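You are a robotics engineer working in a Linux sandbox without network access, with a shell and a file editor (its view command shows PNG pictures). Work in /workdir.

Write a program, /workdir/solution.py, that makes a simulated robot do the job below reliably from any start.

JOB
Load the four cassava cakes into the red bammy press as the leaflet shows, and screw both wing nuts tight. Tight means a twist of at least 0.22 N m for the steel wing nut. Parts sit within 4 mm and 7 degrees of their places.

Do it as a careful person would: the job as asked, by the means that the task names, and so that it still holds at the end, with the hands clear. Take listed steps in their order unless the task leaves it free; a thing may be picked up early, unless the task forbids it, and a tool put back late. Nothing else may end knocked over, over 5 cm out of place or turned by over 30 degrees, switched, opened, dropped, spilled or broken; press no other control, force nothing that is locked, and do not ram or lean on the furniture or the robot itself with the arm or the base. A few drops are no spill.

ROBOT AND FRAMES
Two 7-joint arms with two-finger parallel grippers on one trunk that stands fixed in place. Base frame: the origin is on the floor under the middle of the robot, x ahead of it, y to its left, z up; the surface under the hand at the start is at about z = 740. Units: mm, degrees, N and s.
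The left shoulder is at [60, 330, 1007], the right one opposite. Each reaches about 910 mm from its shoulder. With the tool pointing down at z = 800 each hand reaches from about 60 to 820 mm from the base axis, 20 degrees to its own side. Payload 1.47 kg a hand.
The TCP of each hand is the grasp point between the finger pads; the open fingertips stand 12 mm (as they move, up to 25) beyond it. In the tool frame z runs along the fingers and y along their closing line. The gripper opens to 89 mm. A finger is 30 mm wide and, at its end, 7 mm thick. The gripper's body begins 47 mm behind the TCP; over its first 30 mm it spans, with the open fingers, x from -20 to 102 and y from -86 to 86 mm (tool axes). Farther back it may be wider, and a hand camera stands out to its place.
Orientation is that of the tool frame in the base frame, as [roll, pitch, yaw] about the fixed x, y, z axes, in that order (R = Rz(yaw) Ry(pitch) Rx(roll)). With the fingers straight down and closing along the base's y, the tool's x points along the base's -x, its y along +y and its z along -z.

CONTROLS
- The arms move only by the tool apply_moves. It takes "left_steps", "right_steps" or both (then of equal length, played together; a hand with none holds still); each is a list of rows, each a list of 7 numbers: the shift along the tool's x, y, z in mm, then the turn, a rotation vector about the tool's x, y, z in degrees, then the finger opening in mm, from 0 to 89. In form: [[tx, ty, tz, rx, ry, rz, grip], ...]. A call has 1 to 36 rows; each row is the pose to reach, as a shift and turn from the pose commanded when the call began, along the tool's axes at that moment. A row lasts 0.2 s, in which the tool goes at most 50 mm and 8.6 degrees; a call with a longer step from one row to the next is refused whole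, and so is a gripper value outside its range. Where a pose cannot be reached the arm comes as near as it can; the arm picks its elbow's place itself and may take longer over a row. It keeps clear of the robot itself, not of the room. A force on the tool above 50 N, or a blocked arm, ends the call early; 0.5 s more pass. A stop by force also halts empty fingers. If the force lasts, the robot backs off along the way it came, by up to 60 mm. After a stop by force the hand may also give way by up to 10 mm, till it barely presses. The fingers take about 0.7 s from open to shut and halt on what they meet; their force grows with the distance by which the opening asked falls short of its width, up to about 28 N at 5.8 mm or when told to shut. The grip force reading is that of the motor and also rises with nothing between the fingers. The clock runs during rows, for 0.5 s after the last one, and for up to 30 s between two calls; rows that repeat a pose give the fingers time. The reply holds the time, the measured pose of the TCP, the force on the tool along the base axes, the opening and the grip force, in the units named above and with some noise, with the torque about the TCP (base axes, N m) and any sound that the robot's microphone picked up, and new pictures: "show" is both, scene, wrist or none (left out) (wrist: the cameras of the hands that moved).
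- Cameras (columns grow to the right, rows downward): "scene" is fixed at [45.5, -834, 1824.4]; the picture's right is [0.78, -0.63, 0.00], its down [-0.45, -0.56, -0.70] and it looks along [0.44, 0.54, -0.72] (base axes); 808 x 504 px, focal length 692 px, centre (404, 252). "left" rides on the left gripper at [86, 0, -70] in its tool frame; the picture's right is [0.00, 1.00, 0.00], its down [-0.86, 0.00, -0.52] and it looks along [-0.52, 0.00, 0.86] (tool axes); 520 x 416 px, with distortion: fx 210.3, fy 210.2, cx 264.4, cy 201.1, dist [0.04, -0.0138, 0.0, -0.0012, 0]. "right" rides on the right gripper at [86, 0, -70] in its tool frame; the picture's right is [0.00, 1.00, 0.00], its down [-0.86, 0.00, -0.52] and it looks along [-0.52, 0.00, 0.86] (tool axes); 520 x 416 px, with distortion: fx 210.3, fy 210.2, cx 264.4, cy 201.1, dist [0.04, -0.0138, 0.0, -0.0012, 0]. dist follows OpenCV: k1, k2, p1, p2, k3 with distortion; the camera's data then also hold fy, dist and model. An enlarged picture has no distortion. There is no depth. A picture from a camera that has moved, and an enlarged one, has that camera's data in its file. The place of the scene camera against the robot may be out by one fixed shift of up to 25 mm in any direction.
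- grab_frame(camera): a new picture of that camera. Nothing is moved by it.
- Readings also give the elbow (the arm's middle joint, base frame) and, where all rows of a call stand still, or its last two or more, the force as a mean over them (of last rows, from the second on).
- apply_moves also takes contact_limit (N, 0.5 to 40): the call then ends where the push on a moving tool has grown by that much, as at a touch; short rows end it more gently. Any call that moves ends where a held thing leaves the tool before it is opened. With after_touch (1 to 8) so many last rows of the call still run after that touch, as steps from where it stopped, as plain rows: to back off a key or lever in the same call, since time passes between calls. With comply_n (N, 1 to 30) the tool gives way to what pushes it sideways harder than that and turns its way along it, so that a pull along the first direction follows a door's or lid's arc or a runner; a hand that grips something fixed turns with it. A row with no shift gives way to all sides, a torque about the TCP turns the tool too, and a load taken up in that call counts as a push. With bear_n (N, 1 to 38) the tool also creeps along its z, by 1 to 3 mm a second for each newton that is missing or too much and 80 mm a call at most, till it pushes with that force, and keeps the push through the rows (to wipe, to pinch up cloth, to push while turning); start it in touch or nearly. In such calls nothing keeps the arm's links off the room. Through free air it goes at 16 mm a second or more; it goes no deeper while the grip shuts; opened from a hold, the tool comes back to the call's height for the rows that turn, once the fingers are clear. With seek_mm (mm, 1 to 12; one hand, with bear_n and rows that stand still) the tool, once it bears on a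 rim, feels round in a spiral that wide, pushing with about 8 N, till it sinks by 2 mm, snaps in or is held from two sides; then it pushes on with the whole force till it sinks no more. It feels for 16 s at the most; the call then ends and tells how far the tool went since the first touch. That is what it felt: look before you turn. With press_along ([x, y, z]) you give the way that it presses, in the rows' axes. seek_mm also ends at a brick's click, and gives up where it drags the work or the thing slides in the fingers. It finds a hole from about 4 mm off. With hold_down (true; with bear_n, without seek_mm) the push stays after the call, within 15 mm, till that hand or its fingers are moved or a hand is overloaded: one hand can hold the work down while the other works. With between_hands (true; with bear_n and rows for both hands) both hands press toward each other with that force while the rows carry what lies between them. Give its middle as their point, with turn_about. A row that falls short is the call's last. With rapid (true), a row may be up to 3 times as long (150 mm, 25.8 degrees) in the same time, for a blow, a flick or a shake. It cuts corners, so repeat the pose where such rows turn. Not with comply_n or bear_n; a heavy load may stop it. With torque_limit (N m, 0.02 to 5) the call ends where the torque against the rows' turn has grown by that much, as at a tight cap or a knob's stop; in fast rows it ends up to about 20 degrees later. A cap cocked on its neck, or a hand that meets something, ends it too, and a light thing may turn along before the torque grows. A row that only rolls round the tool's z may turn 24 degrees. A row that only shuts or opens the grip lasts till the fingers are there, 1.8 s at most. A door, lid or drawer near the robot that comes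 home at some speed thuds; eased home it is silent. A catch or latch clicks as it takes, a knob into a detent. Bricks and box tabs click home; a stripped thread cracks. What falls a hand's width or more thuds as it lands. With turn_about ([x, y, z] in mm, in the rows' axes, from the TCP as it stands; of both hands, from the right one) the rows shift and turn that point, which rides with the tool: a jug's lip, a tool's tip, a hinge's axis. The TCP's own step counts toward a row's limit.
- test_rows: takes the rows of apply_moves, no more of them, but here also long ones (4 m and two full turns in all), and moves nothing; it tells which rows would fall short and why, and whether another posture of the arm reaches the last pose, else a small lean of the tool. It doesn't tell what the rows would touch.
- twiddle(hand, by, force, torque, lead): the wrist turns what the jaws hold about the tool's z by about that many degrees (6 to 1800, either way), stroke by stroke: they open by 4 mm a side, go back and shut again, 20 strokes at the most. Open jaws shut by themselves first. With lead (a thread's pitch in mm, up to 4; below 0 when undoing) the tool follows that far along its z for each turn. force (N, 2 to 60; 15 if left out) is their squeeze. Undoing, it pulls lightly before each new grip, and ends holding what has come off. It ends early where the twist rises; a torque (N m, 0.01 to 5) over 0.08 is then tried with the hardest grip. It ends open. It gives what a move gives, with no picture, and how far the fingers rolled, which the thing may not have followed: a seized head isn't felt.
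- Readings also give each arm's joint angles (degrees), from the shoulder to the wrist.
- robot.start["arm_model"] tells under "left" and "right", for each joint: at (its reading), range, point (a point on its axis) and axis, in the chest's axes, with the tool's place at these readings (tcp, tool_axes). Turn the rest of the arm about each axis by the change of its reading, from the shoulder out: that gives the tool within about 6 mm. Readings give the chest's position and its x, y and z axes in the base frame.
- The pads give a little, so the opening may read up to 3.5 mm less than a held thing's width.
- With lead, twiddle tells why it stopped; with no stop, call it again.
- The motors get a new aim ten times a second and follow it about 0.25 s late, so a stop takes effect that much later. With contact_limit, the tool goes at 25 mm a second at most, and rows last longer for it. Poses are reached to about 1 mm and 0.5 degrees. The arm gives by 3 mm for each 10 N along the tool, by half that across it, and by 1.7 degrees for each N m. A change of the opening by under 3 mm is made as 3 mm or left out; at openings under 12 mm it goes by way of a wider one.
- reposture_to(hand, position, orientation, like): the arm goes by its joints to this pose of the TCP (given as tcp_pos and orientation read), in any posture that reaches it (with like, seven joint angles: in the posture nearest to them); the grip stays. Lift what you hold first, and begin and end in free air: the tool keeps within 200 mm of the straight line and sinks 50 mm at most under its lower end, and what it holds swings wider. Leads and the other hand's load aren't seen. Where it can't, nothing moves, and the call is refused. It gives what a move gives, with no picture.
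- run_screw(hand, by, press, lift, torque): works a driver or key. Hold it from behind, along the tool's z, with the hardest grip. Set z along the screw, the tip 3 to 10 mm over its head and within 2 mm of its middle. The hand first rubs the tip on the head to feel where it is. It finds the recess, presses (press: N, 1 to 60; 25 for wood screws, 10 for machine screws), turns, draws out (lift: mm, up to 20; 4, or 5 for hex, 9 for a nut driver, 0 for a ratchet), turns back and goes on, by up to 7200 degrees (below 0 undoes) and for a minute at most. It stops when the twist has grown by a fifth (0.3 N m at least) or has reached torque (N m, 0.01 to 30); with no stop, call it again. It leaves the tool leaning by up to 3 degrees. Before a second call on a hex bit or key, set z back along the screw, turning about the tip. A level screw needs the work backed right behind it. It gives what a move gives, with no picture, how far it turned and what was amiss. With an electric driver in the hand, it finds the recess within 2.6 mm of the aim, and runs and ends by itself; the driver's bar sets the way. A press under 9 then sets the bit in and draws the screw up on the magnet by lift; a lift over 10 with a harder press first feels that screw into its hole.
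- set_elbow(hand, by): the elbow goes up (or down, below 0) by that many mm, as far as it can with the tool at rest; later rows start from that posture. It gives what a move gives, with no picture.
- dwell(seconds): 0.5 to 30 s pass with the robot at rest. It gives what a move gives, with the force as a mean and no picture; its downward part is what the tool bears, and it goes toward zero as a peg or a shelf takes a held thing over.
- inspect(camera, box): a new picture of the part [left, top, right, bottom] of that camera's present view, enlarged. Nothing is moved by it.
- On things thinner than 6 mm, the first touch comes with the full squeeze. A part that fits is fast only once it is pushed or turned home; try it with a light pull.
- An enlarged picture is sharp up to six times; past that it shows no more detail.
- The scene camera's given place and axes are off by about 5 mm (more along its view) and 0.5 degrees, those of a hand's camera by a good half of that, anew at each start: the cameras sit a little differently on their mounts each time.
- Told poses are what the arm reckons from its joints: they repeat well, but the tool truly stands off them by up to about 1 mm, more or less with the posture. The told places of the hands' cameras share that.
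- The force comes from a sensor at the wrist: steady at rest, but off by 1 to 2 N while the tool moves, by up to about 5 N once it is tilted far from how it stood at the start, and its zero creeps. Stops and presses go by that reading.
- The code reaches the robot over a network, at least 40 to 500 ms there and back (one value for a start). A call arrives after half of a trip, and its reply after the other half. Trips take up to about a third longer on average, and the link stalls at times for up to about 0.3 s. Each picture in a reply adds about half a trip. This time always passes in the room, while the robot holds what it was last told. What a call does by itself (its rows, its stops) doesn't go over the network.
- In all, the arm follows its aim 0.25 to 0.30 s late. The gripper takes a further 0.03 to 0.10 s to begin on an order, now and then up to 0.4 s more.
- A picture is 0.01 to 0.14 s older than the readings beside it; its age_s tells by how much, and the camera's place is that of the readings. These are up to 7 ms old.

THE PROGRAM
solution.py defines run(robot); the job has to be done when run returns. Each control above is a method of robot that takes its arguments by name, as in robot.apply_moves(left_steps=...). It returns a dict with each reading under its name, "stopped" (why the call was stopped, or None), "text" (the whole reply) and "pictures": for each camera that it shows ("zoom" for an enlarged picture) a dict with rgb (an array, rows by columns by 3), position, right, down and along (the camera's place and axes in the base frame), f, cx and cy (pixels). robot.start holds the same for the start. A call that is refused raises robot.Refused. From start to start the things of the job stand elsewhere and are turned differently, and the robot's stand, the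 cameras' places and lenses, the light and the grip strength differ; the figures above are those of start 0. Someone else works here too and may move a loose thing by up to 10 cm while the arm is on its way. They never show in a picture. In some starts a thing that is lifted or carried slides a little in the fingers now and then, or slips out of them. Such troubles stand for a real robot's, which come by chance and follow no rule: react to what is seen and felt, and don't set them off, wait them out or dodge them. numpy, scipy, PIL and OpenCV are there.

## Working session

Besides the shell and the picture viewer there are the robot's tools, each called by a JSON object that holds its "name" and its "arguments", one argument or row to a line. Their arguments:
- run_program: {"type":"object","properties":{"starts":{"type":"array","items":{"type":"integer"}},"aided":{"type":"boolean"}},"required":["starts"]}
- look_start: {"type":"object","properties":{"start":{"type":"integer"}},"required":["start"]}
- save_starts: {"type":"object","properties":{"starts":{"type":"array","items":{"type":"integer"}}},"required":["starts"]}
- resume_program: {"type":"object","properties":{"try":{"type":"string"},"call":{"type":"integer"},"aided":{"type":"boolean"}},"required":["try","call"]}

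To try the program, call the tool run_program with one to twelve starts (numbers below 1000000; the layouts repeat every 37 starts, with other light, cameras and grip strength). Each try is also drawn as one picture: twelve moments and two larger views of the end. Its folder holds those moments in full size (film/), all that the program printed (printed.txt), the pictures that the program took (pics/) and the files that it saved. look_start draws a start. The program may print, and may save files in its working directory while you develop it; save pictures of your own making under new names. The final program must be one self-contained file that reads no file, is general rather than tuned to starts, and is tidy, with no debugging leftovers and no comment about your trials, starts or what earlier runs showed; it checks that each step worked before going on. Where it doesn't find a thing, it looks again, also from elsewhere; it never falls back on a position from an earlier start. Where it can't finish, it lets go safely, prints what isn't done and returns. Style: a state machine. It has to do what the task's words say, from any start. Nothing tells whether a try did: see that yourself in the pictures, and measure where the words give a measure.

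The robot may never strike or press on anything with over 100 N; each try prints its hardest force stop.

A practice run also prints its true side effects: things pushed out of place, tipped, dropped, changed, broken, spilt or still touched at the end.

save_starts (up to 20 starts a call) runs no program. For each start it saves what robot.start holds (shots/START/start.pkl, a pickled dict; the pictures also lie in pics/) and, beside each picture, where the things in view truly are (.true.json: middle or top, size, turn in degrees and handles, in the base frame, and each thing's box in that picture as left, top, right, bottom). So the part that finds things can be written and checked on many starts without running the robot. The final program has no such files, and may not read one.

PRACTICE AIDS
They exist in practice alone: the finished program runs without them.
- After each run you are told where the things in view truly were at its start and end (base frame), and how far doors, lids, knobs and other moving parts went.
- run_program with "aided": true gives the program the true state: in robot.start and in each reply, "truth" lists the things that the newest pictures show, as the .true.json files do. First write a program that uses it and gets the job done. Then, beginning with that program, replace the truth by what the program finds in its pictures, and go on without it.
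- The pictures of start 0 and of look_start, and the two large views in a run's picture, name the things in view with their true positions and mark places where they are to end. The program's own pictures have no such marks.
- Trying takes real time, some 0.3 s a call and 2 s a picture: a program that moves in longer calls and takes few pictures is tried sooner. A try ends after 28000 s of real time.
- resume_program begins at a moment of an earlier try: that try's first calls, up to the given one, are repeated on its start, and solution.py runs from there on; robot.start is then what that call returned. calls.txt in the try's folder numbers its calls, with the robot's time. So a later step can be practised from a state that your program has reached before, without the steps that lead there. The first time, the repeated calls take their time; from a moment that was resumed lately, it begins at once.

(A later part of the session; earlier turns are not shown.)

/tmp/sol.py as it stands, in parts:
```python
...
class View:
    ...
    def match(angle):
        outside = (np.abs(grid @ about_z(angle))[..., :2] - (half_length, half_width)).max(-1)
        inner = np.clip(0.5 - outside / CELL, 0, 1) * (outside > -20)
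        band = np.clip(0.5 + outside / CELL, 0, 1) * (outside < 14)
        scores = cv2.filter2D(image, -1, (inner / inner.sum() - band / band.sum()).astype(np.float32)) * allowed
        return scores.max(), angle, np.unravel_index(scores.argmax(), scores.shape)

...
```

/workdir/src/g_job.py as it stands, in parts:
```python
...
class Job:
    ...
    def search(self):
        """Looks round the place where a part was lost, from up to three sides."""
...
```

```bash
cd /workdir; cat src/g_job.py
```

```text
# ---------------------------------------------------------------- the job

# Places on the table over which the hands look, and the halves of the picture that they enlarge.
SURVEY = {"left": ((470, 260), (770, 220)), "right": ((480, -130), (780, -170), (720, -540), (460, -520))}
SURVEY_TWISTS = ((18.0, 25.0), (310.0, 320.0), (50.0, 65.0), (160.0, 180.0, 200.0))
TILES = ((10, 15, 270, 223), (250, 15, 510, 223))
ANY_TWIST = np.arange(40.0, 321.0, 20.0)

# Heights of a cake's top over where it should be: the range of a flat one, and the least of one on the rim.
CAKE_FLAT, CAKE_ON_RIM, NUDGES = (-4.5, 2.5), 28.0, 3
# How far over its seat a part's foot may stop and still be in.
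SEATING = {"ring": 3.0, "cake": 3.5, "plunger": 5.0, "bar": 4.0, "nut": 1.8}
# A nut is turned by its hub; it may slip by the backlash before the pads meet its wings.
HUB, NUT_OPENING, BACKLASH = 18.0, 52.0, 24.0
BAR_TOP = FOOT["bar"] + 18
# The twist (N m) at which the nuts are left, and the most that is used to draw a high bar home.
TIGHT, TIGHTEST = 0.5, 0.8
# The job is given up after so many steps in which no part has gone in.
PATIENCE = 70


class Job:
    """The state machine: each state does one step and gives the name of the next."""

    def __init__(self, robot):
        self.robot, self.world, readings = robot, World(), dict(robot.start)
        self.hands = [Hand(robot, name, readings, self.world) for name in ("right", "left")]
        self.planner = Planner(self.world, self.hands)
        self.hand, self.move, self.held = self.hands[0], None, None
        self.focus, self.lost, self.wedged = None, None, None
        self.surveys, self.steps, self.misses, self.nudges = 0, 0, 0, 0
        self.run_down, self.tight, self.torque, self.reviewed = set(), set(), TIGHT, False

    def run(self, state="survey"):
        while state:
            stage(self, state)  #dev
            self.steps += 1
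            try:
                state = getattr(self, state)() if self.steps < PATIENCE + 20 * (self.held is not None) else None
            except (Trouble, self.robot.Refused) as trouble:
                print(f"Step '{state}' did not work out: {trouble}")
                note("TROUBLE", trouble)  #dev
                self.misses += 1
                state = "recover" if state != "recover" else "choose" if self.held is None else "let_go"
        self.finish()

    def use(self, hand):
        """Gives this hand the table to itself."""
        for other in self.hands:
            if other is not hand:
                other.park()
        if hand.winding > (60 if hand is self.hand and self.surveys else 20):
            hand.park()
        self.hand = hand

    def seat(self, part):
        """Books a part as being in its place."""
        self.world.parts = [other for other in self.world.parts
                            if other.slot is not None or np.linalg.norm(other.middle - part.middle) > 15] + [part]
        self.steps, self.nudges, self.planner.spoilt = 0, 0, []

    # Finding

    def survey(self):
        """Looks over the whole table, and measures the cameras on the press the first time."""
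        views, twists = [], SURVEY_TWISTS[self.surveys % len(SURVEY_TWISTS)]
        self.steps += 12
        for hand in reversed(self.hands):
            self.use(hand)
            for point in SURVEY[hand.name]:
                pose = hand.viewpoint(np.array([*point, TABLE]), 420, twists, 10)
                if pose:
                    hand.travel(pose, 89)
                    views += [(hand, hand.view(tile)) for tile in TILES]
        self.surveys += 1
        if not all(hand.calibrated for hand in self.hands):
            self.world.find_fixtures([view for _, view in views])
            if "press" not in self.world.fixtures:
                return "survey"
            self.world.find_bar([view for _, view in views])
            for hand in self.hands:
                if not hand.calibrated:
                    self.use(hand)
                    hand.calibrate(0.7 if any(other.calibrated for other in self.hands) else 8)
                    note("calibrated", hand.name, hand.calibrated, hand.correction, self.world.press.p)  #dev
        views = [view.correct(hand.correction) for hand, view in views]
        self.world.find_fixtures(views)
        self.world.find_bar(views)
        for view in views:
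            self.world.observe(view)
        for view, kind in product(views, self.world.missing()):
            if kind != "bar":
                self.world.find_small_things(view, kind)
        note("missing", self.world.missing(), " ".join(f"{p.kind[0]}{p.middle[:2].round().astype(int)}{round(p.pose.lean)}" for p in self.world.loose()))  #dev
        return "choose"

    def search(self):
        """Looks round the place where a part was lost, from up to three sides."""
        kind, twists = self.lost, ANY_TWIST
        for distance, radius in ((400, 330),) * 2 if kind == "bar" else ((230, 125), (330, 190), (230, 125)):
            options = [(hand, hand.viewpoint(self.focus, distance, twists))
                       for hand in sorted(self.hands, key=lambda hand: hand is not self.hand)]
            hand, pose = next((option for option in options if option[1]), (None, None))
            if hand is None:
                continue
            self.use(hand)
            hand.travel(pose, 89)
            twists = twists[np.abs(twists - hand.twist) > 50]
            view = hand.look(self.focus, radius)
            draw(view, SHAPES["press"], self.world.press)  #dev
            for slot in self.world.free_slots(kind) if kind == self.next_kind() else ():
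                part = self.world.in_slot(view, kind, slot)
                if part:
                    self.seat(part)
                elif kind == "cake" and self.world.filled(view, slot) and self.nudges < NUDGES:
                    self.wedged = slot
                    return "nudge"
            if kind == "bar":
                self.world.find_bar([view])
            self.world.observe(view)
            if kind != "bar":
                self.world.find_small_things(view, kind)
            note("missing", self.world.missing())  #dev
            if kind not in self.world.missing() or not len(twists):
                break
        return "choose"

    def next_kind(self):
        return next((kind for kind in COUNT if self.world.free_slots(kind)), None)

    def choose(self):
        kind = self.next_kind()
        if kind is None:
            return "screw"
        self.move = self.planner.plan(kind) if self.world.loose(kind) else None
        if self.move is None:
            return "survey"
        self.misses = 0
        note("move", self.move.part.kind, self.move.hand.name, self.move.slot, round(self.move.cost), self.move.part.middle, round(self.move.part.pose.lean), "tilt", round(180 - self.move.pick.lean), round(180 - self.move.place.lean))  #dev
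        return "fetch"

    # Moving a part

    def fetch(self):
        """Looks at the part from close by, and takes it."""
        move, hand, part = self.move, self.move.hand, self.move.part
        self.focus, self.lost = part.middle, part.kind
        if is_round(part.kind, part.pose):
            part.pose = Pose(part.pose.p, about_z(heading(move.pick.R[:, 1]) - 90))
        self.planner.spoilt.append(move.pick)
        self.use(hand)
        if part.kind == "bar" and move.slot is not None:
            self.sight_studs()
        hand.travel(move.pick.raised(HOVER), move.opening)
        before, part.sharpness = part.pose, 0.0
        view = hand.look(part.middle, 180 if part.kind == "bar" else 95)
        self.world.observe(view)
        draw(view, part.shape, part.pose)  #dev
        if part.last_view is not view:
            note("pick shift [0 0 0] False")  #dev
            self.world.parts = [other for other in self.world.parts if other is not part]
            return "search" if part.kind in self.world.missing() else "choose"
        change = turn_vector(part.pose.R @ before.R.T)
        pick = move.pick.turned(about_z(change[2]), self.focus).shifted(part.middle - self.focus)
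        pick = pick.raised(np.clip(move.pick.p[2] - pick.p[2], -2, 2))
        around, above = hand.gaps(pick.p[None], pick.R[None], move.opening, part)
        note("pick shift", pick.p - move.pick.p, change.round(), "gap", round(around.min(), 1))  #dev
        if around.min() < 0 or above.min() < -0.5 or flat_norm(change) > 12 or abs(change[2]) > 15:
            return "choose"
        hand.go_straight(pick.raised(42))
        hand.settle(pick.raised(42), 0.7)
        if hand.lower(pick, 6, 4) > 2:
            raise Trouble(f"the fingers met something on their way to the {part.kind}")
        if part.kind == "cake":
            hand.pinch(move.width)
        else:
            hand.set_opening(move.width - 9, rows=3)
        self.world.parts.remove(part)
        if not hand.gripping or part.kind != "cake" and not -6 < hand.read("opening") - move.width < 3:
            raise Trouble(f"the fingers missed the {part.kind}")
        across = hand.pose.R[:, 1]
        self.held = hand.pose.inverse() @ part.pose.shifted(across * dot(hand.pose.p - pick.p, across))
        return "carry"

    def sight_studs(self):
        """Measures the studs from where the hand is going to hold the bar, which will hide them."""
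        hand, press, shifts = self.hand, self.world.press, []
        hand.travel(self.move.place.raised(50), 89)
        studs = sorted((press((x, 0, STUD_TOP - TABLE)) for x in STUDS), key=lambda stud: flat_distance(stud, hand.pose.p))
        for stud in studs:
            view = hand.look(stud - 25 * UP, 40)
            screens = self.world.screens(stud, but=[SHAPES["press"]])
            fit = view.locate(SHAPES["stud"], [Pose(stud)], 3, (3, 3, 0.01, 0.01, 0.01, 0.01), screens)
            note("stud", round(fit.quality, 2), fit.count, fit.pose.p - stud)  #dev
            draw(view, SHAPES["stud"], fit.pose, screens)  #dev
            if fit.quality < 0.5:
                break
            shifts.append(fit.pose.p - stud)
        if shifts:
            along = studs[1] - studs[0]
            angle = wrap(heading(along + shifts[-1] - shifts[0]) - heading(along))
            self.world.fixtures["press"] = press.turned(about_z(angle), studs[0]).shifted(shifts[0] * (1, 1, 0))

    def carry(self):
        move, part = self.move, self.move.part
        foot = (move.place @ self.held).p[2]
        above = 50 if move.slot is None else RIM[part.kind] + 26 - foot
        self.hand.travel(move.place.raised(above), load=self.held(skin(part.shape.solids, 12)))
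        return "set_down" if move.slot is None else "set_in"

    def fit_held(self):
        """A picture of the held part, and the fit of its outline."""
        hand, kind = self.hand, self.move.part.kind
        tool, shape = hand.pose, SHAPES["squeezed cake" if kind == "cake" else kind]
        expected, freedom = tool @ self.held, (3, 0.7, 3, 1.5, 6, 0.1 if kind == "cake" else 2)
        if kind == "bar":
            view = hand.look(expected((np.sign(expected.local(tool.p)[0]) * 125, 0, 0)), 80)
        else:
            view = hand.look(expected(shape.middle) - 14 * UP, 56)
        fit = view.fit(shape, expected, freedom, frame=tool.R, reaches=(2.5, 1.6, 1.0, 0.7))
        if fit.quality < 0.8:
            rolls = (-20, -10, 0, 10, 20) if kind == "nut" else (0,)
            poses = [(expected @ Pose(np.zeros(3), about_z(roll))).turned(turn(pitch * tool.R[:, 1]), tool.p).raised(-drop)
                     for roll, pitch, drop in product(rolls, range(-24, 25, 6), np.arange(-3, 13, 1.5))]
            fit = max(fit, view.locate(shape, poses, 3, freedom, frame=tool.R), key=lambda fit: fit.quality)
        note("held", round(fit.quality, 2), fit.count, tool.local(fit.pose.p) - self.held.p, "lean", round(fit.pose.lean, 1))  #dev
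        draw(view, shape, fit.pose)  #dev
        return view, fit

    def holding(self):
        """Whether a part is in the fingers; a cake is held so lightly that only a picture may tell."""
        return self.held is not None and (
            self.hand.gripping or self.move.part.kind == "cake" and self.fit_held()[1].quality > 0.7)

    def measure_held(self):
        """Finds how the part sits in the fingers; gives the picture (None if unclear) and whether it has shifted."""
        kind, before = self.move.part.kind, self.hand.pose @ self.held
        if not self.holding():
            raise Trouble(f"the {kind} has left the fingers")
        view, fit = self.fit_held()
        if fit.quality < (FAIR_FIT if looks_like(view, kind, fit.pose) else 0.7):
            return None, False
        self.held = self.hand.pose.inverse() @ fit.pose
        return view, angle_between(fit.pose.axis, before.axis) > 6

    def measure_seat(self, view):
        """Where the held part is to sit, as this picture shows its seat, its ring or its stud."""
        kind, slot = self.move.part.kind, self.move.slot
        screens = [(SHAPES[kind], self.hand.pose @ self.held)]
        if kind in ("cake", "plunger"):
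            self.world.sight_ring(view, slot, screens)
        seat = self.world.slot_pose(kind, slot)
        if kind not in ("ring", "nut"):
            return seat
        shape, start = SHAPES["seat" if kind == "ring" else "stud"], Pose([*seat.p[:2], RIM[kind]])
        screens += [(part.shape, part.pose) for part in self.world.parts if part.slot is not None]
        fit = view.locate(shape, [start], 5, (3, 3, 0.8, 0.01, 0.01, 0.01), screens)
        note("target", round(fit.quality, 2), fit.count, fit.pose.p - start.p)  #dev
        draw(view, shape, fit.pose, screens, True)  #dev
        return seat.shifted(fit.pose.p - start.p) if fit.quality > FAIR_FIT else seat

    def change_goal(self, to_slot):
        move = self.planner.replan(self.move, self.held, to_slot)
        note("new goal", move and (move.slot, move.place.p, round(180 - move.place.lean)))  #dev
        self.move = move or self.move
        return "carry"

    def set_in(self):
        """Lines the part up with its place by one picture of both, and lowers it gently."""
        hand, move, kind = self.hand, self.move, self.move.part.kind
        view, shifted = self.measure_held()
        if shifted or view is None:
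            return self.change_goal(shifted)
        seat = self.measure_seat(view)
        held = stood_up(hand.pose @ self.held)
        yaw = wrap(2 * (heading(seat.R[:, 0]) - heading(held.R[:, 0]))) / 2 if kind == "bar" else 0.0
        place = Pose(seat.p, about_z(yaw) @ held.R) @ self.held.inverse()
        entry = place.raised(RIM[kind] + 3 - FOOT[kind])
        hand.go_straight(entry, 6)
        hand.settle(entry)
        lift = max(0.0, FINGER_FLOOR[kind] - lowest_finger(place, move.width))
        force, step = (2.5, 0.7) if kind == "cake" else (4, 0.7 if kind == "nut" else 1.5)
        hand.lower(place.raised(lift or -2), force, step)
        note("lowered: off", hand.pose.p - place.raised(lift).p, "lift", round(lift, 1))  #dev
        if kind == "bar" and hand.pose.p[2] - place.p[2] < SEATING[kind]:
            hand.wiggle()
            hand.lower(place.raised(-2), force, step)
            note("wiggled: off", hand.pose.p - place.p)  #dev
        if kind != "cake" and hand.pose.p[2] - place.p[2] - lift > SEATING[kind]:
            hand.seek(4)
            note("sought: off", hand.pose.p - place.raised(lift).p)  #dev
        if hand.pose.p[2] - place.p[2] - lift > SEATING[kind]:
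            raise Trouble(f"the {kind} does not go in")
        return "release"

    def set_down(self):
        """Puts the part on the table, to be taken again in a better way."""
        hand, move, part = self.hand, self.move, self.move.part
        view, shifted = self.measure_held()
        if shifted or view is None:
            return self.change_goal(False) if shifted else "let_go"
        held = move.place @ self.held
        floor = self.world.floor(held.p)
        height = min(held(part.shape.corners)[:, 2].min(), lowest_finger(move.place, move.width) - 1.5) - floor
        hand.go_straight(move.place.raised(7 - height), 12)
        left = hand.lower(move.place.raised(-0.5 - height), 3, 1.0)
        note("set down: left", round(left, 1))  #dev
        held = hand.pose @ self.held
        pose = part.shape.resting(stood_up(held).R if held.lean < 42 else held.R, held(part.shape.middle), floor)
        self.world.parts.append(Part(part.kind, pose))
        return "release"

    def let_go(self):
        """Lowers a part that it cannot see, or can take nowhere, onto whatever is under it."""
        hand = self.hand
        self.move = self.move._replace(slot=None)
        hand.lower(hand.pose.raised(TABLE + 2 - lowest_finger(hand.pose, self.move.width)), 3, 3)
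        return "release"

    def release(self):
        hand = self.hand
        self.focus = (hand.pose @ self.held)(self.move.part.shape.middle)
        for gap in (2, 8) if self.move.part.kind == "cake" else (8,):
            hand.set_opening(self.move.width + gap)
        self.held, start = None, hand.pose
        hand.go(straight(start, start.raised(12), 4) + straight(start.raised(12), start.raised(60), 16))
        return "check"

    def check(self):
        """Looks whether the part has stayed where it was let go."""
        kind, slot = self.move.part.kind, self.move.slot
        if slot is None:
            self.world.observe(self.hand.look(self.focus, 95))
            return "search" if kind in self.world.missing() else "choose"
        seat = self.world.slot_pose(kind, slot)
        view = self.hand.look(seat(SHAPES[kind].middle), 200 if kind == "bar" else 50)
        part = self.world.in_slot(view, kind, slot)
        if part:
            self.seat(part)
            return "choose"
        if kind == "cake" and self.world.filled(view, slot):
            self.wedged = slot
            return "nudge"
        return "search"

    def nudge(self):
        """Feels with the shut fingers how high a cake lies in its ring, and rubs a wedged one flat."""
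        seat = self.world.slot_pose("cake", self.wedged)
        flat = FOOT["plunger"] + fingertip(0)
        hand, over = self.planner.upright_stance(Pose([*seat.p[:2], flat + 42], tool_axes(0.0, 0.0)), ALL_ROUND, 20)
        self.focus, self.lost = seat.p, "cake"
        self.nudges += 1
        self.use(hand)
        hand.travel(over, 0)
        hand.settle(over)
        for force in (3.0, 3.5, 4.0, 4.0, None):
            hand.lower(over.raised(-49), 2, 0.7)
            height = hand.pose.p[2] - flat
            note("nudged: height", round(height, 1))  #dev
            if not force or not CAKE_FLAT[1] < height < CAKE_ON_RIM:
                break
            hand.rub(Pose([*over.p[:2], hand.pose.p[2]], over.R), force)
            hand.go_straight(Pose([*over.p[:2], hand.pose.p[2] + 5], over.R), 3)
        hand.go_straight(over.raised(15), 12)
        hand.set_opening(70)
        if CAKE_FLAT[0] < height <= CAKE_FLAT[1]:
            self.seat(Part("cake", seat, slot=self.wedged))
            return "choose"
        return None if self.nudges >= NUDGES and CAKE_FLAT[1] < height < CAKE_ON_RIM else "search"

    def recover(self):
        """Draws back; tries again with a part that is still in the fingers, or else looks for it."""
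        hand = self.hand
        if self.holding():
            hand.follow(straight(hand.pose, hand.pose.raised(np.clip(940 - hand.pose.p[2], 1, 32)), 6))
            if self.misses > 4:
                return "let_go"
            return self.change_goal(False) if self.misses >= 2 else "carry"
        if self.held is not None:
            self.focus, self.held = (hand.pose @ self.held).p * (1, 1, 0) + PLATE_TOP * UP, None
        if hand.asked < 80:
            hand.set_opening(max(hand.asked, hand.read("opening")) + 12)
        hand.follow(straight(hand.pose, hand.pose.raised(np.clip(940 - hand.pose.p[2], 10, HOVER)), 10))
        return "search" if self.lost in self.world.missing() else "choose"

    # Screwing

    def measure_nut(self, slot):
        """Finds how a nut is turned and how far down its stud it has come."""
        nut = self.world.seated("nut")[slot]
        view = self.hand.look(nut.middle, 40)
        poses = [Pose(nut.pose.p, about_z(angle)).raised(rise) for angle in range(0, 180, 4) for rise in (-4, -2, 0, 2, 4)]
        fit = view.locate(nut.shape, poses, 2, (1.5, 1.5, 3, 2, 2, 20))
        note("nut", slot, round(fit.quality, 2), fit.count, fit.pose.p, round(heading(fit.pose.R[:, 0])), "lean", round(fit.pose.lean, 1))  #dev
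        draw(view, nut.shape, fit.pose)  #dev
        if fit.quality < FAIR_FIT:
            self.world.parts.remove(nut)
            self.focus, self.lost = nut.middle, "nut"
            raise Trouble("the nut is not on its stud")
        nut.pose = stood_up(fit.pose)
        return nut.pose.p[2]

    def over_nut(self, nut):
        """The hand, and its pose, whose pads close on the nut's hub with the wings between them."""
        tool = Pose(nut.pose.p + (5 + fingertip(HUB)) * UP, tool_axes(heading(nut.pose.R[:, 0]), 0.0))
        return self.planner.upright_stance(tool, np.array([0.0, 180.0]), NUT_OPENING, nut)

    def turn_nut(self, slot, height, step, torque, way=1):
        """Screws a nut down (way 1) or up (-1) to this height by half turns; gives the angle if it gets tight before."""
        nut = self.world.seated("nut")[slot]
        hand, tool = self.over_nut(nut)
        self.use(hand)
        hand.travel(tool.raised(45), NUT_OPENING)
        wanted = way * (self.measure_nut(slot) - height) / THREAD_PITCH * 360
        tool = min((Pose(nut.pose.p + (5 + fingertip(HUB)) * UP, tool_axes(heading(nut.pose.R[:, 0]) + half, 0.0))
                    for half in (0, 180)), key=lambda pose: pose.gap(hand.pose)[1])
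        hand.go_straight(tool.raised(24), 10)
        hand.settle(tool.raised(24), 0.7)
        if hand.lower(tool, 5, 3) > 2:
            raise Trouble("the fingers met something on their way to the nut")
        turned, tight = 0.0, False
        while not tight and turned < wanted - 10:
            if turned:
                hand.roll(-180 * way, 22.5, torque)
                hand.settle(Pose(tool.p - way * THREAD_PITCH * turned / 360 * UP, hand.pose.R), 0.9)
            hand.set_opening(HUB - 9)
            if not -4 < hand.read("opening") - HUB < 8:
                raise Trouble("the fingers missed the nut")
            before = hand.twist
            tight = hand.roll(way * np.clip(100 + way * hand.side * (before - 180), 15, wanted - turned + 5), step, torque)
            turned += abs(hand.twist - before) + 0.1
            hand.set_opening(NUT_OPENING)
        note("turned", round(turned), "of", round(wanted), tight)  #dev
        nut.pose = nut.pose.raised(-way * THREAD_PITCH * turned / 360)
        hand.go_straight(hand.pose.raised(45), 10)
        self.measure_nut(slot)
        return turned if tight else None

    def screw(self):
        """Runs both nuts down until they are nearly on the bar, so that it stays level."""
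        for slot in sorted(set(self.world.seated("nut")) - self.run_down, reverse=self.hand.side > 0):
            self.turn_nut(slot, BAR_TOP + 2.5, 22.5, 0.7 * TIGHT)
            self.run_down.add(slot)
        return "tighten"

    def nut_heights(self):
        return {slot: nut.pose.p[2] for slot, nut in self.world.seated("nut").items()}

    def tighten(self):
        """Tightens the nuts evenly and in turn, until neither gives any more and the bar is home."""
        heights = self.nut_heights()
        slot = max(set(heights) - self.tight, key=heights.get)
        even = np.clip(min(heights.values()) - 0.7, BAR_TOP - 4, BAR_TOP + 0.2)
        self.steps += 1
        turned = self.turn_nut(slot, BAR_TOP - 4 if self.tight else even, 5, self.torque)
        if turned is None:
            self.tight = set()
            return "tighten"
        self.tight = {slot} | (self.tight if turned < BACKLASH + 25 else set())
        if len(self.tight) < len(heights):
            return "tighten"
        low, high = sorted(self.nut_heights().values())
        if high > BAR_TOP + 0.7 and self.torque < TIGHTEST:
            self.tight, self.torque = set(), TIGHTEST
            return "ease" if high - low > 2.5 else "tighten"
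        self.tight = {slot for slot, height in self.nut_heights().items() if height < BAR_TOP + 3}
        return "review"

    def ease(self):
        """Slackens both nuts, and sways the end of the bar that hangs on its stud until it drops."""
        heights, press = self.nut_heights(), self.world.press
        for slot in sorted(heights, key=heights.get):
            self.turn_nut(slot, max(heights[slot] + 0.5, BAR_TOP + 2.5), 10, 2 * TIGHTEST, way=-1)
        height, _, width = HOLD["bar"]
        point = press((np.sign(STUDS[max(heights, key=heights.get)]) * 66, 0, FOOT["bar"] + height + 2 - TABLE))
        tool = grip_pose(point, heading(press.R[:, 0]), 0, FOOT["bar"] + 4, width)
        hand, tool = self.planner.upright_stance(tool, np.array([0.0, 180.0]), width + 14, self.world.seated("bar")[0])
        self.use(hand)
        hand.travel(tool.raised(50), width + 14)
        if hand.lower(tool, 5, 3) < 2:
            hand.set_opening(width - 9, rows=3)
            hand.wiggle()
            hand.set_opening(width + 14)
        hand.go_straight(tool.raised(50), 12)
        return "tighten"

    def review(self):
        """Draws back to where the hand's camera sees the whole press, and checks the bar."""
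        hand, middle = self.hands[0], self.world.slot_pose("bar", 0).p
        self.use(hand)
        hand.travel(hand.viewpoint(middle, 350, np.arange(230.0, 311, 20)) or hand.parking, 89)
        self.reviewed = self.world.in_slot(hand.look(middle, 200), "bar", 0) is not None
        return None

    def finish(self):
        """Tells what is not done, and in that case takes the hands out of the way."""
        undone = [f"{kind} {slot + 1} is not in its place" for kind in COUNT for slot in self.world.free_slots(kind)]
        undone += [f"nut {slot + 1} is not tight" for slot in range(COUNT["nut"]) if slot not in self.tight]
        if not undone:
            print("The press is loaded and both nuts are tight" + ("." if self.reviewed else "; the last look was unclear."))
            return
        print("Not done: " + "; ".join(undone) + ".")
        for hand in self.hands:
            try:
                hand.set_opening(max(hand.asked, hand.read("opening") + 10))
                hand.park()
            except (Trouble, self.robot.Refused) as trouble:
                print(f"The {hand.name} arm stays where it is: {trouble}")


def run(robot):
    Job(robot).run()
```

```bash
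cd /workdir; sed -n 138,160p src/d_world.py; cat src/c_view.py
```

```text
        return [part for part in self.parts if part.slot is None and kind in (None, part.kind)]

    def seated(self, kind):
        return {part.slot: part for part in self.parts if part.kind == kind and part.slot is not None}

    def free_slots(self, kind):
        return [slot for slot in range(COUNT[kind]) if slot not in self.seated(kind)]

    def missing(self):
        return [kind for kind, count in COUNT.items() if sum(p.kind == kind for p in self.parts) < count]

    def bodies(self, without=None):
        return ([(SHAPES[name], pose) for name, pose in self.fixtures.items()]
                + [(part.shape, part.pose) for part in self.parts if part is not without])

    def screens(self, point, without=None, but=()):
        """What may hide things near this point."""
        return [(shape, pose) for shape, pose in self.bodies(without)
                if shape not in but and flat_distance(pose(shape.middle), point) < shape.size + 90]

    def floor(self, point):
        tray = self.fixtures.get("tray")
        return TRAY_FLOOR if tray and np.abs(tray.local(point)[:2]).max() < TRAY_HALF else TABLE


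# ---------------------------------------------------------------- pictures

Fit = namedtuple("Fit", "pose quality count")

# How far a fit may move a thing: along x, y, z (mm) and about them (degrees).
SLIDING = (20, 20, 0.01, 0.01, 0.01, 0.01)
ON_THE_FLAT = (20, 20, 0.01, 0.01, 0.01, 20)
FREELY = (20, 20, 20, 20, 20, 20)


class View:
    """An enlarged hand camera picture: a pinhole camera with its image."""

    def __init__(self, picture, correction=np.zeros(6), screens=()):
        self.picture, self.rgb, self.screens = picture, picture["rgb"], list(screens)
        left, _, right = np.linalg.svd(np.array([picture[k] for k in ("right", "down", "along")]).T)
        self.told = Pose(picture["position"], left @ right)
        self.focal = float(picture["f"])
        self.centre = np.array([picture["cx"], picture["cy"]]) - 0.5
        self.limits = np.array(self.rgb.shape[1::-1])
        self.correct(correction)
        self._fields = {}

    def correct(self, correction):
        self.camera = self.told @ Pose(correction[:3], turn(correction[3:]))
        self.eye = self.camera.p
        return self

    def project(self, points):
        q = self.camera.local(points)
        return q[..., :2] / np.maximum(q[..., 2:], 1.0) * self.focal + self.centre

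    def lift(self, pixels, z):
        """Where the rays through these pixels meet the level z."""
        x = (np.asarray(pixels, float) - self.centre) / self.focal
        rays = np.concatenate([x, np.ones(x.shape[:-1] + (1,))], -1) @ self.camera.R.T
        return self.eye + rays * ((z - self.eye[2]) / np.minimum(rays[..., 2:], -1e-3))

    def contains(self, pixels, margin=2):
        return ((pixels >= margin) & (pixels < self.limits - 1 - margin)).all(-1)

    def scale(self, point):
        """Pixels per mm at this point."""
        return self.focal / max(self.camera.local(point)[2], 30.0)

    def sample(self, image, pixels):
        pixels = np.clip(pixels, -9999, 9999).astype(np.float32)
        return cv2.remap(image, pixels[..., 0], pixels[..., 1], cv2.INTER_LINEAR)

    def cover(self, solids, pose, grow=0.0):
        """Mask of the pixels that these solids cover."""
        mask = np.zeros(self.rgb.shape[:2], np.uint8)
        for _, corners in solids:
            points = pose(corners)
            points = points[self.camera.local(points)[:, 2] > 10]
            if len(points) > 2:
                hull = cv2.convexHull(np.clip(self.project(points), -9999, 9999).round().astype(np.int32))
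                cv2.fillConvexPoly(mask, hull, 1)
                cv2.polylines(mask, [hull], True, 1, min(200, 1 + int(2 * grow * self.scale(points.mean(0)))))
        return mask > 0

    def field(self, name):
        """Smoothed, white-balanced and edge images, made when first asked for."""
        if not self._fields:
            soft = cv2.GaussianBlur(self.rgb.astype(np.float32), (0, 0), 1.0)
            tone = np.sqrt(soft + 8) * 20
            gx, gy = (cv2.Sobel(tone, cv2.CV_32F, *d, ksize=3, scale=1 / 8) for d in ((1, 0), (0, 1)))
            power = (gx * gx + gy * gy).sum(2)
            floor = max(1.5, 2.2 * float(np.sqrt(np.percentile(power, 40))))
            double = np.dstack([(gx * gx - gy * gy).sum(2), 2 * (gx * gy).sum(2)])
            colours = soft[::4, ::4].reshape(-1, 3) + 4
            saturation = np.ptp(colours, axis=1) / colours.max(1)
            grey = np.median(colours[saturation <= max(0.3, np.percentile(saturation, 5))], axis=0)
            self._fields = {"soft": soft, "colour": (soft + 4) / grey, "tone": tone, "floor": floor,
                            "edge": np.sqrt(power), "grain": double / (power + (1.5 * floor) ** 2)[..., None]}
        return self._fields[name]

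    def trace(self, points, tangents):
        """Pixels and image normals of edge points."""
        pixels = self.project(points)
        along = unit(self.project(points + 0.05 * tangents) - pixels)
        return pixels, np.c_[along[:, 1], -along[:, 0]]

    def find_edges(self, pixels, normals, reach):
        """Offset to the best edge along each normal, and whether there is one."""
        steps = np.arange(-reach - 1, reach + 1.01, 0.5)
        lines = pixels[:, None] + steps[None, :, None] * normals[:, None]
        aside = 2 * (normals[:, None, ::-1] * (1, -1))
        left, middle, right = (self.sample(self.field("tone"), lines + k * aside) for k in (-1, 0, 1))
        tone = (left + middle + right) / 3
        slope = np.linalg.norm(tone[:, 2:] - tone[:, :-2], axis=2)
        crossing = np.linalg.norm(right - left, axis=2)[:, 2:-2] / 4
        before, here, after = slope[:, :-2], slope[:, 1:-1], slope[:, 2:]
        steps, floor = steps[2:-2], 0.65 * self.field("floor")
        peaks = (here >= before) & (here >= after) & (here > floor) & (crossing < 0.55 * here)
        merit = peaks * np.minimum(here, 8 * floor) * np.exp(-(steps / reach) ** 2)
        rows, best = np.arange(len(pixels)), merit.argmax(1)
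        a, b, c = before[rows, best], here[rows, best], after[rows, best]
        return steps[best] + np.clip(0.25 * (a - c) / (a - 2 * b + c - 1e-6), -0.25, 0.25), merit[rows, best] > 0

    def visible(self, shape, pose, screens=()):
        points, tangents = shape.outline(pose, self.eye, self.screens + list(screens))
        inside = self.contains(self.project(pose(points)), 4)
        return points[inside], tangents[inside]

    def search(self, shape, poses, radius, screens, keep):
        """Slides each pose over a level disc and gives the best matches of the outline."""
        middle = poses[0](shape.middle)
        step = max(1.0, 1.3 / self.scale(middle), radius / 22)
        grain = cv2.GaussianBlur(self.field("grain"), (0, 0), 0.45 * step * self.scale(middle))
        shifts, matches = disc(radius, step), []
        for pose in poses:
            points, tangents = self.visible(shape, pose, screens)
            if len(points) < 12:
                continue
            thin = slice(None, None, 1 + len(points) // 130)
            points, tangents = pose(points[thin]), tangents[thin] @ pose.R.T
            want = doubled(self.trace(points, tangents)[1]).astype(np.float32)
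            x, y, z = ((shifts @ self.camera.R).T[..., None].astype(np.float32)
                       + self.camera.local(points).T[:, None].astype(np.float32))
            columns, rows = (value / z * self.focal + float(centre) for value, centre in zip((x, y), self.centre))
            scores = cv2.remap(grain, columns, rows, cv2.INTER_LINEAR).reshape(len(shifts), -1) @ want.ravel() / len(want)
            matches.append((scores.max(), pose.shifted(shifts[scores.argmax()])))
        return [pose for _, pose in sorted(matches, key=lambda m: -m[0])[:keep]]

    def fit(self, shape, start, freedom=ON_THE_FLAT, screens=(), frame=np.eye(3), reaches=(1.6, 1.0, 0.7)):
        """Draws the outline onto the picture's edges; freedom counts along the frame's axes."""
        middle, freedom = start(shape.middle), np.array(freedom, float)
        scale = self.scale(middle)

        def moved(x):
            R = turn(frame @ (x[3:] * freedom[3:]))
            return Pose(middle + frame @ (x[:3] * freedom[:3]) + R @ (start.p - middle), R @ start.R)

        x = np.zeros(6)
        for reach in (*reaches, None):
            pose = moved(x)
            points, tangents = self.visible(shape, pose, screens)
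            if len(points) < 12:
                return Fit(pose, 0.0, 0)
            pixels, normals = self.trace(pose(points), tangents @ pose.R.T)
            offsets, good = self.find_edges(pixels, normals, max(2.0, round((reach or 0.7) * scale)))
            if reach is None or good.sum() < 8:
                return Fit(pose, float(np.mean(good & (np.abs(offsets) < max(0.9, 0.4 * scale)))), len(points))
            edges = pixels + offsets[:, None] * normals
            noise = max(0.5, 0.2 * scale)
            for _ in range(4):
                def misses(y):
                    return ((self.project(moved(y)(points[good])) - edges[good]) * normals[good]).sum(1) / noise
                miss = misses(x)
                slopes = np.array([(misses(x + 1e-3 * e) - miss) / 1e-3 for e in np.eye(6)]).T
                weights = 0.25 / (1 + miss ** 2)
                x = x - np.linalg.solve(slopes.T @ (slopes * weights[:, None]) + np.eye(6),
                                        slopes.T @ (miss * weights) + x)

    def locate(self, shape, poses, radius, freedom=ON_THE_FLAT, screens=(), frame=np.eye(3)):
        """The best fit that starts from one of these poses, each slid by up to the radius."""
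        keep, reaches = (8, (4.0, 2.5, 1.6, 1.0, 0.7)) if freedom is FREELY else (3, (1.6, 1.0, 0.7))
        starts = self.search(shape, poses, radius, screens, keep) + (poses if len(poses) == 1 else [])
        fits = [self.fit(shape, pose, freedom, screens, frame, reaches) for pose in starts]
        return max(fits, key=lambda f: f.quality, default=Fit(poses[0], 0.0, 0))


def doubled(normals):
    """Directions as double angles, so that an edge matches whichever side is the brighter."""
    return np.c_[normals[:, 0] ** 2 - normals[:, 1] ** 2, 2 * normals[:, 0] * normals[:, 1]]
```

```bash
cd /workdir; grep -h "in slot" runs/0{27,28,31,34}_start*/log.txt | python -c "
import sys,re,collections
import numpy as np
d=collections.defaultdict(list)
for l in sys.stdin:
    m=re.search(r'in slot (\w+) (\d) ([\d.]+) (\d+)',l)
    if m: d[m[1]].append((float(m[3]),int(m[4])))
for k,v in d.items():
    v=np.array(v); need={'cake':.82,'bar':.48}.get(k,.6)
    g=v[v[:,0]>need]
    print(k,len(v),len(g),'counts good sorted',np.sort(g[:,1])[:14].astype(int),'median',np.median(g[:,1]),'qual low',np.sort(g[:,0])[:8])
"; cat dev/odd.sh; cat dev/seg.sh; cat dev/sm.sh
```

```text
ring 257 194 counts good sorted [ 16  20  21 185 185 185 186 198 199 199 199 200 200 200] median 208.0 qual low [0.7  0.81 0.82 0.85 0.86 0.87 0.87 0.87]
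cake 301 177 counts good sorted [35 36 36 36 36 37 37 37 37 37 37 37 37 37] median 40.0 qual low [0.86 0.89 0.89 0.89 0.9  0.91 0.92 0.92]
plunger 185 180 counts good sorted [ 99 101 107 108 109 109 109 109 110 110 110 110 110 110] median 128.0 qual low [0.74 0.79 0.79 0.8  0.84 0.86 0.86 0.86]
bar 91 90 counts good sorted [178 178 182 182 188 188 188 188 188 188 188 188 188 188] median 190.0 qual low [0.57 0.59 0.63 0.63 0.64 0.64 0.64 0.64]
nut 110 92 counts good sorted [ 18 135 135 135 135 135 135 135 135 135 135 135 135 135] median 135.0 qual low [0.78 0.84 0.86 0.87 0.87 0.88 0.88 0.88]
#!/bin/bash
# only the lines of sm.sh with something odd in them
/workdir/dev/sm.sh $1 | grep -vE '^[0-9]+ (ring|cake|plunger|nut) [lr][0-9] c[0-9]+ \[[^]]*\] [0-9] t[0-9]+ [0-9]+ *(untangle *)*$' | grep -vE '^(untangle *)*$' | sed -E 's/untangle//g; s/stopped in row ([0-9]+) \((left|right) hand\): the held thing left[^;]*;[^;]*;/LEFT r\1;/; s/ +/ /g'
#!/bin/bash
awk -F'[][]' -v a=$2 -v b=$3 '$2>=a && $2<=b' /workdir/runs/$1/log.txt | sed -E 's/ q \[[^]]*\]//; s/stopped in row ([0-9]+) \((left|right) hand\): /r\1 /' | cut -c1-${4:-170}
#!/bin/bash
# compact summary: moves, troubles, odd values
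for d in /workdir/runs/$1*; do echo "== $d"; python - $d <<'P'
import sys,re
L=open(sys.argv[1]+'/log.txt').read().splitlines(); out=[]
for l in L:
    m=re.match(r'\[(\d+)\] (.*)',l)
    if not m: continue
    n,t=m.groups(); w=t.split()
    if t.startswith('# move'): out.append(f"\n{n} {w[2]} {w[3][0]}{w[4][0]} c{w[5]} "+re.sub(r'\.\d*|\s+(?=\s)','',t[t.index('['):t.index(']')+1]).replace('[ ','[')+' '+' '.join(t[t.index(']')+1:].split()).replace('tilt ','t'))
    elif t.startswith('# held'): 
        v=[float(x) for x in t[t.index('[')+1:t.index(']')].split()]
        if float(w[2])<0.7 or max(map(abs,v))>3 or float(w[-1])>3: out.append(f"held@{n}:{w[2]},{[round(x) for x in v]},{w[-1]}")
    elif t.startswith('# target'):
        v=[float(x) for x in t[t.index('[')+1:t.index(']')].split()]
        if float(w[2])<0.6 or max(map(abs,v))>2: out.append(f"tgt@{n}:{w[2]},{[round(x,1) for x in v]}")
    elif t.startswith('# in slot'):
        if float(w[5])<0.75 or (w[3]=='cake' and float(w[5])<0.87): out.append(f"slot@{n}:{w[3]}{w[4]},{w[5]}")
    elif t.startswith('# pick shift'):
        v=[float(x) for x in t[t.index('[')+1:t.index(']')].split()]
        if max(map(abs,v))>3 or 'False' in t: out.append(f"pick@{n}:{[round(x) for x in v]}{'False' if 'False' in t else ''}")
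    elif t.startswith('# lowered') or t.startswith('# sought'):
        v=[float(x) for x in t[t.index('[')+1:t.index(']')].split()]
        if v[2]>1.5 or 'sought' in t: out.append(f"{w[1]}@{n}{[round(x,1) for x in v]}")
    elif t.startswith('# missing'): out.append(f"\n{n} "+t[2:t.index(']')+1])
    elif t.startswith('# nut'): 
        if float(w[3])<0.75: out.append(f"nutq@{n}:{w[3]}")
    elif t.startswith('# turned'): out.append(f"turn@{n}:{w[2]}/{w[4]}{w[5][0]}")
    elif t.startswith('# calibrated'):
        if w[3]!='True': out.append(t)
    elif t.startswith(('# stud','# wiggled','# TROUBLE','REFUSED','# new goal','# nudged','# set down','# LIMIT')): out.append(f"@{n} {t.lstrip('# ')[:110]};")
    elif t.startswith('==') and w[1] in('search','nudge','review'): out.append(f"{w[1].upper()}@{n}")
    if 'SOUND' in t: out.append(f"@{n} "+t[t.index('SOUND'):][:80])
    if ' repos ' in t: out.append('untangle')
print(' '.join(out))
P
done
```

```bash
cd /workdir; python - <<'P'
import re,glob,numpy as np
rows=[]
for f in sorted(glob.glob('runs/02[78]_start*/log.txt')+glob.glob('runs/03[14]_start*/log.txt')):
    kind=None;state=None
    for l in open(f):
        m=re.match(r'\[(\d+)\] (.*)',l)
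        if not m: continue
        n,t=m.groups(); w=t.split()
        if t.startswith('# move'): kind=w[2]
        if t.startswith('=='): state=w[1]
        if t.startswith('# target'): rows.append((f[5:-8],int(n),kind,state,float(w[2]),int(w[3])))
for k in ('ring','cake','plunger','nut'):
  for s in ('set_in','check'):
    r=[x for x in rows if x[2]==k and x[3]==s]
    if r:
        r.sort(key=lambda x:x[4])
        print(k,s,len(r),'count min/med',min(x[5] for x in r),np.median([x[5] for x in r]),[(x[0],x[1],x[4],x[5]) for x in r[:6]])
P
```

```text
ring set_in 192 count min/med 52 69.0 [('027_start89', 56, 0.59, 70), ('034_start186', 43, 0.73, 74), ('031_start164', 59, 0.75, 52), ('027_start81', 43, 0.78, 72), ('034_start204', 112, 0.78, 72), ('034_start85', 64, 0.78, 59)]
cake set_in 197 count min/med 143 157.0 [('034_start129', 136, 0.24, 168), ('028_start129', 185, 0.73, 159), ('028_start129', 190, 0.75, 165), ('028_start129', 236, 0.76, 159), ('027_start93', 146, 0.77, 158), ('028_start125', 124, 0.77, 155)]
cake check 186 count min/med 180 184.0 [('034_start129', 142, 0.44, 185), ('028_start129', 127, 0.6, 183), ('028_start124', 179, 0.66, 184), ('028_start124', 147, 0.86, 184), ('031_start124', 160, 0.86, 184), ('031_start129', 184, 0.88, 186)]
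plunger set_in 180 count min/med 69 134.0 [('034_start129', 200, 0.37, 145), ('034_start204', 238, 0.72, 127), ('034_start204', 222, 0.74, 145), ('027_start93', 173, 0.76, 131), ('028_start125', 219, 0.76, 139), ('031_start154', 221, 0.76, 134)]
plunger check 180 count min/med 135 165.5 [('034_start129', 205, 0.48, 163), ('028_start125', 227, 0.84, 163), ('034_start192', 221, 0.84, 163), ('034_start79', 212, 0.84, 175), ('027_start112', 239, 0.85, 163), ('027_start78', 181, 0.85, 163)]
nut set_in 92 count min/med 20 28.0 [('034_start204', 369, 0.64, 28), ('028_start128', 261, 0.67, 33), ('028_start89', 325, 0.68, 28), ('034_start148', 270, 0.71, 28), ('028_start117', 276, 0.74, 34), ('027_start74', 251, 0.75, 28)]
```

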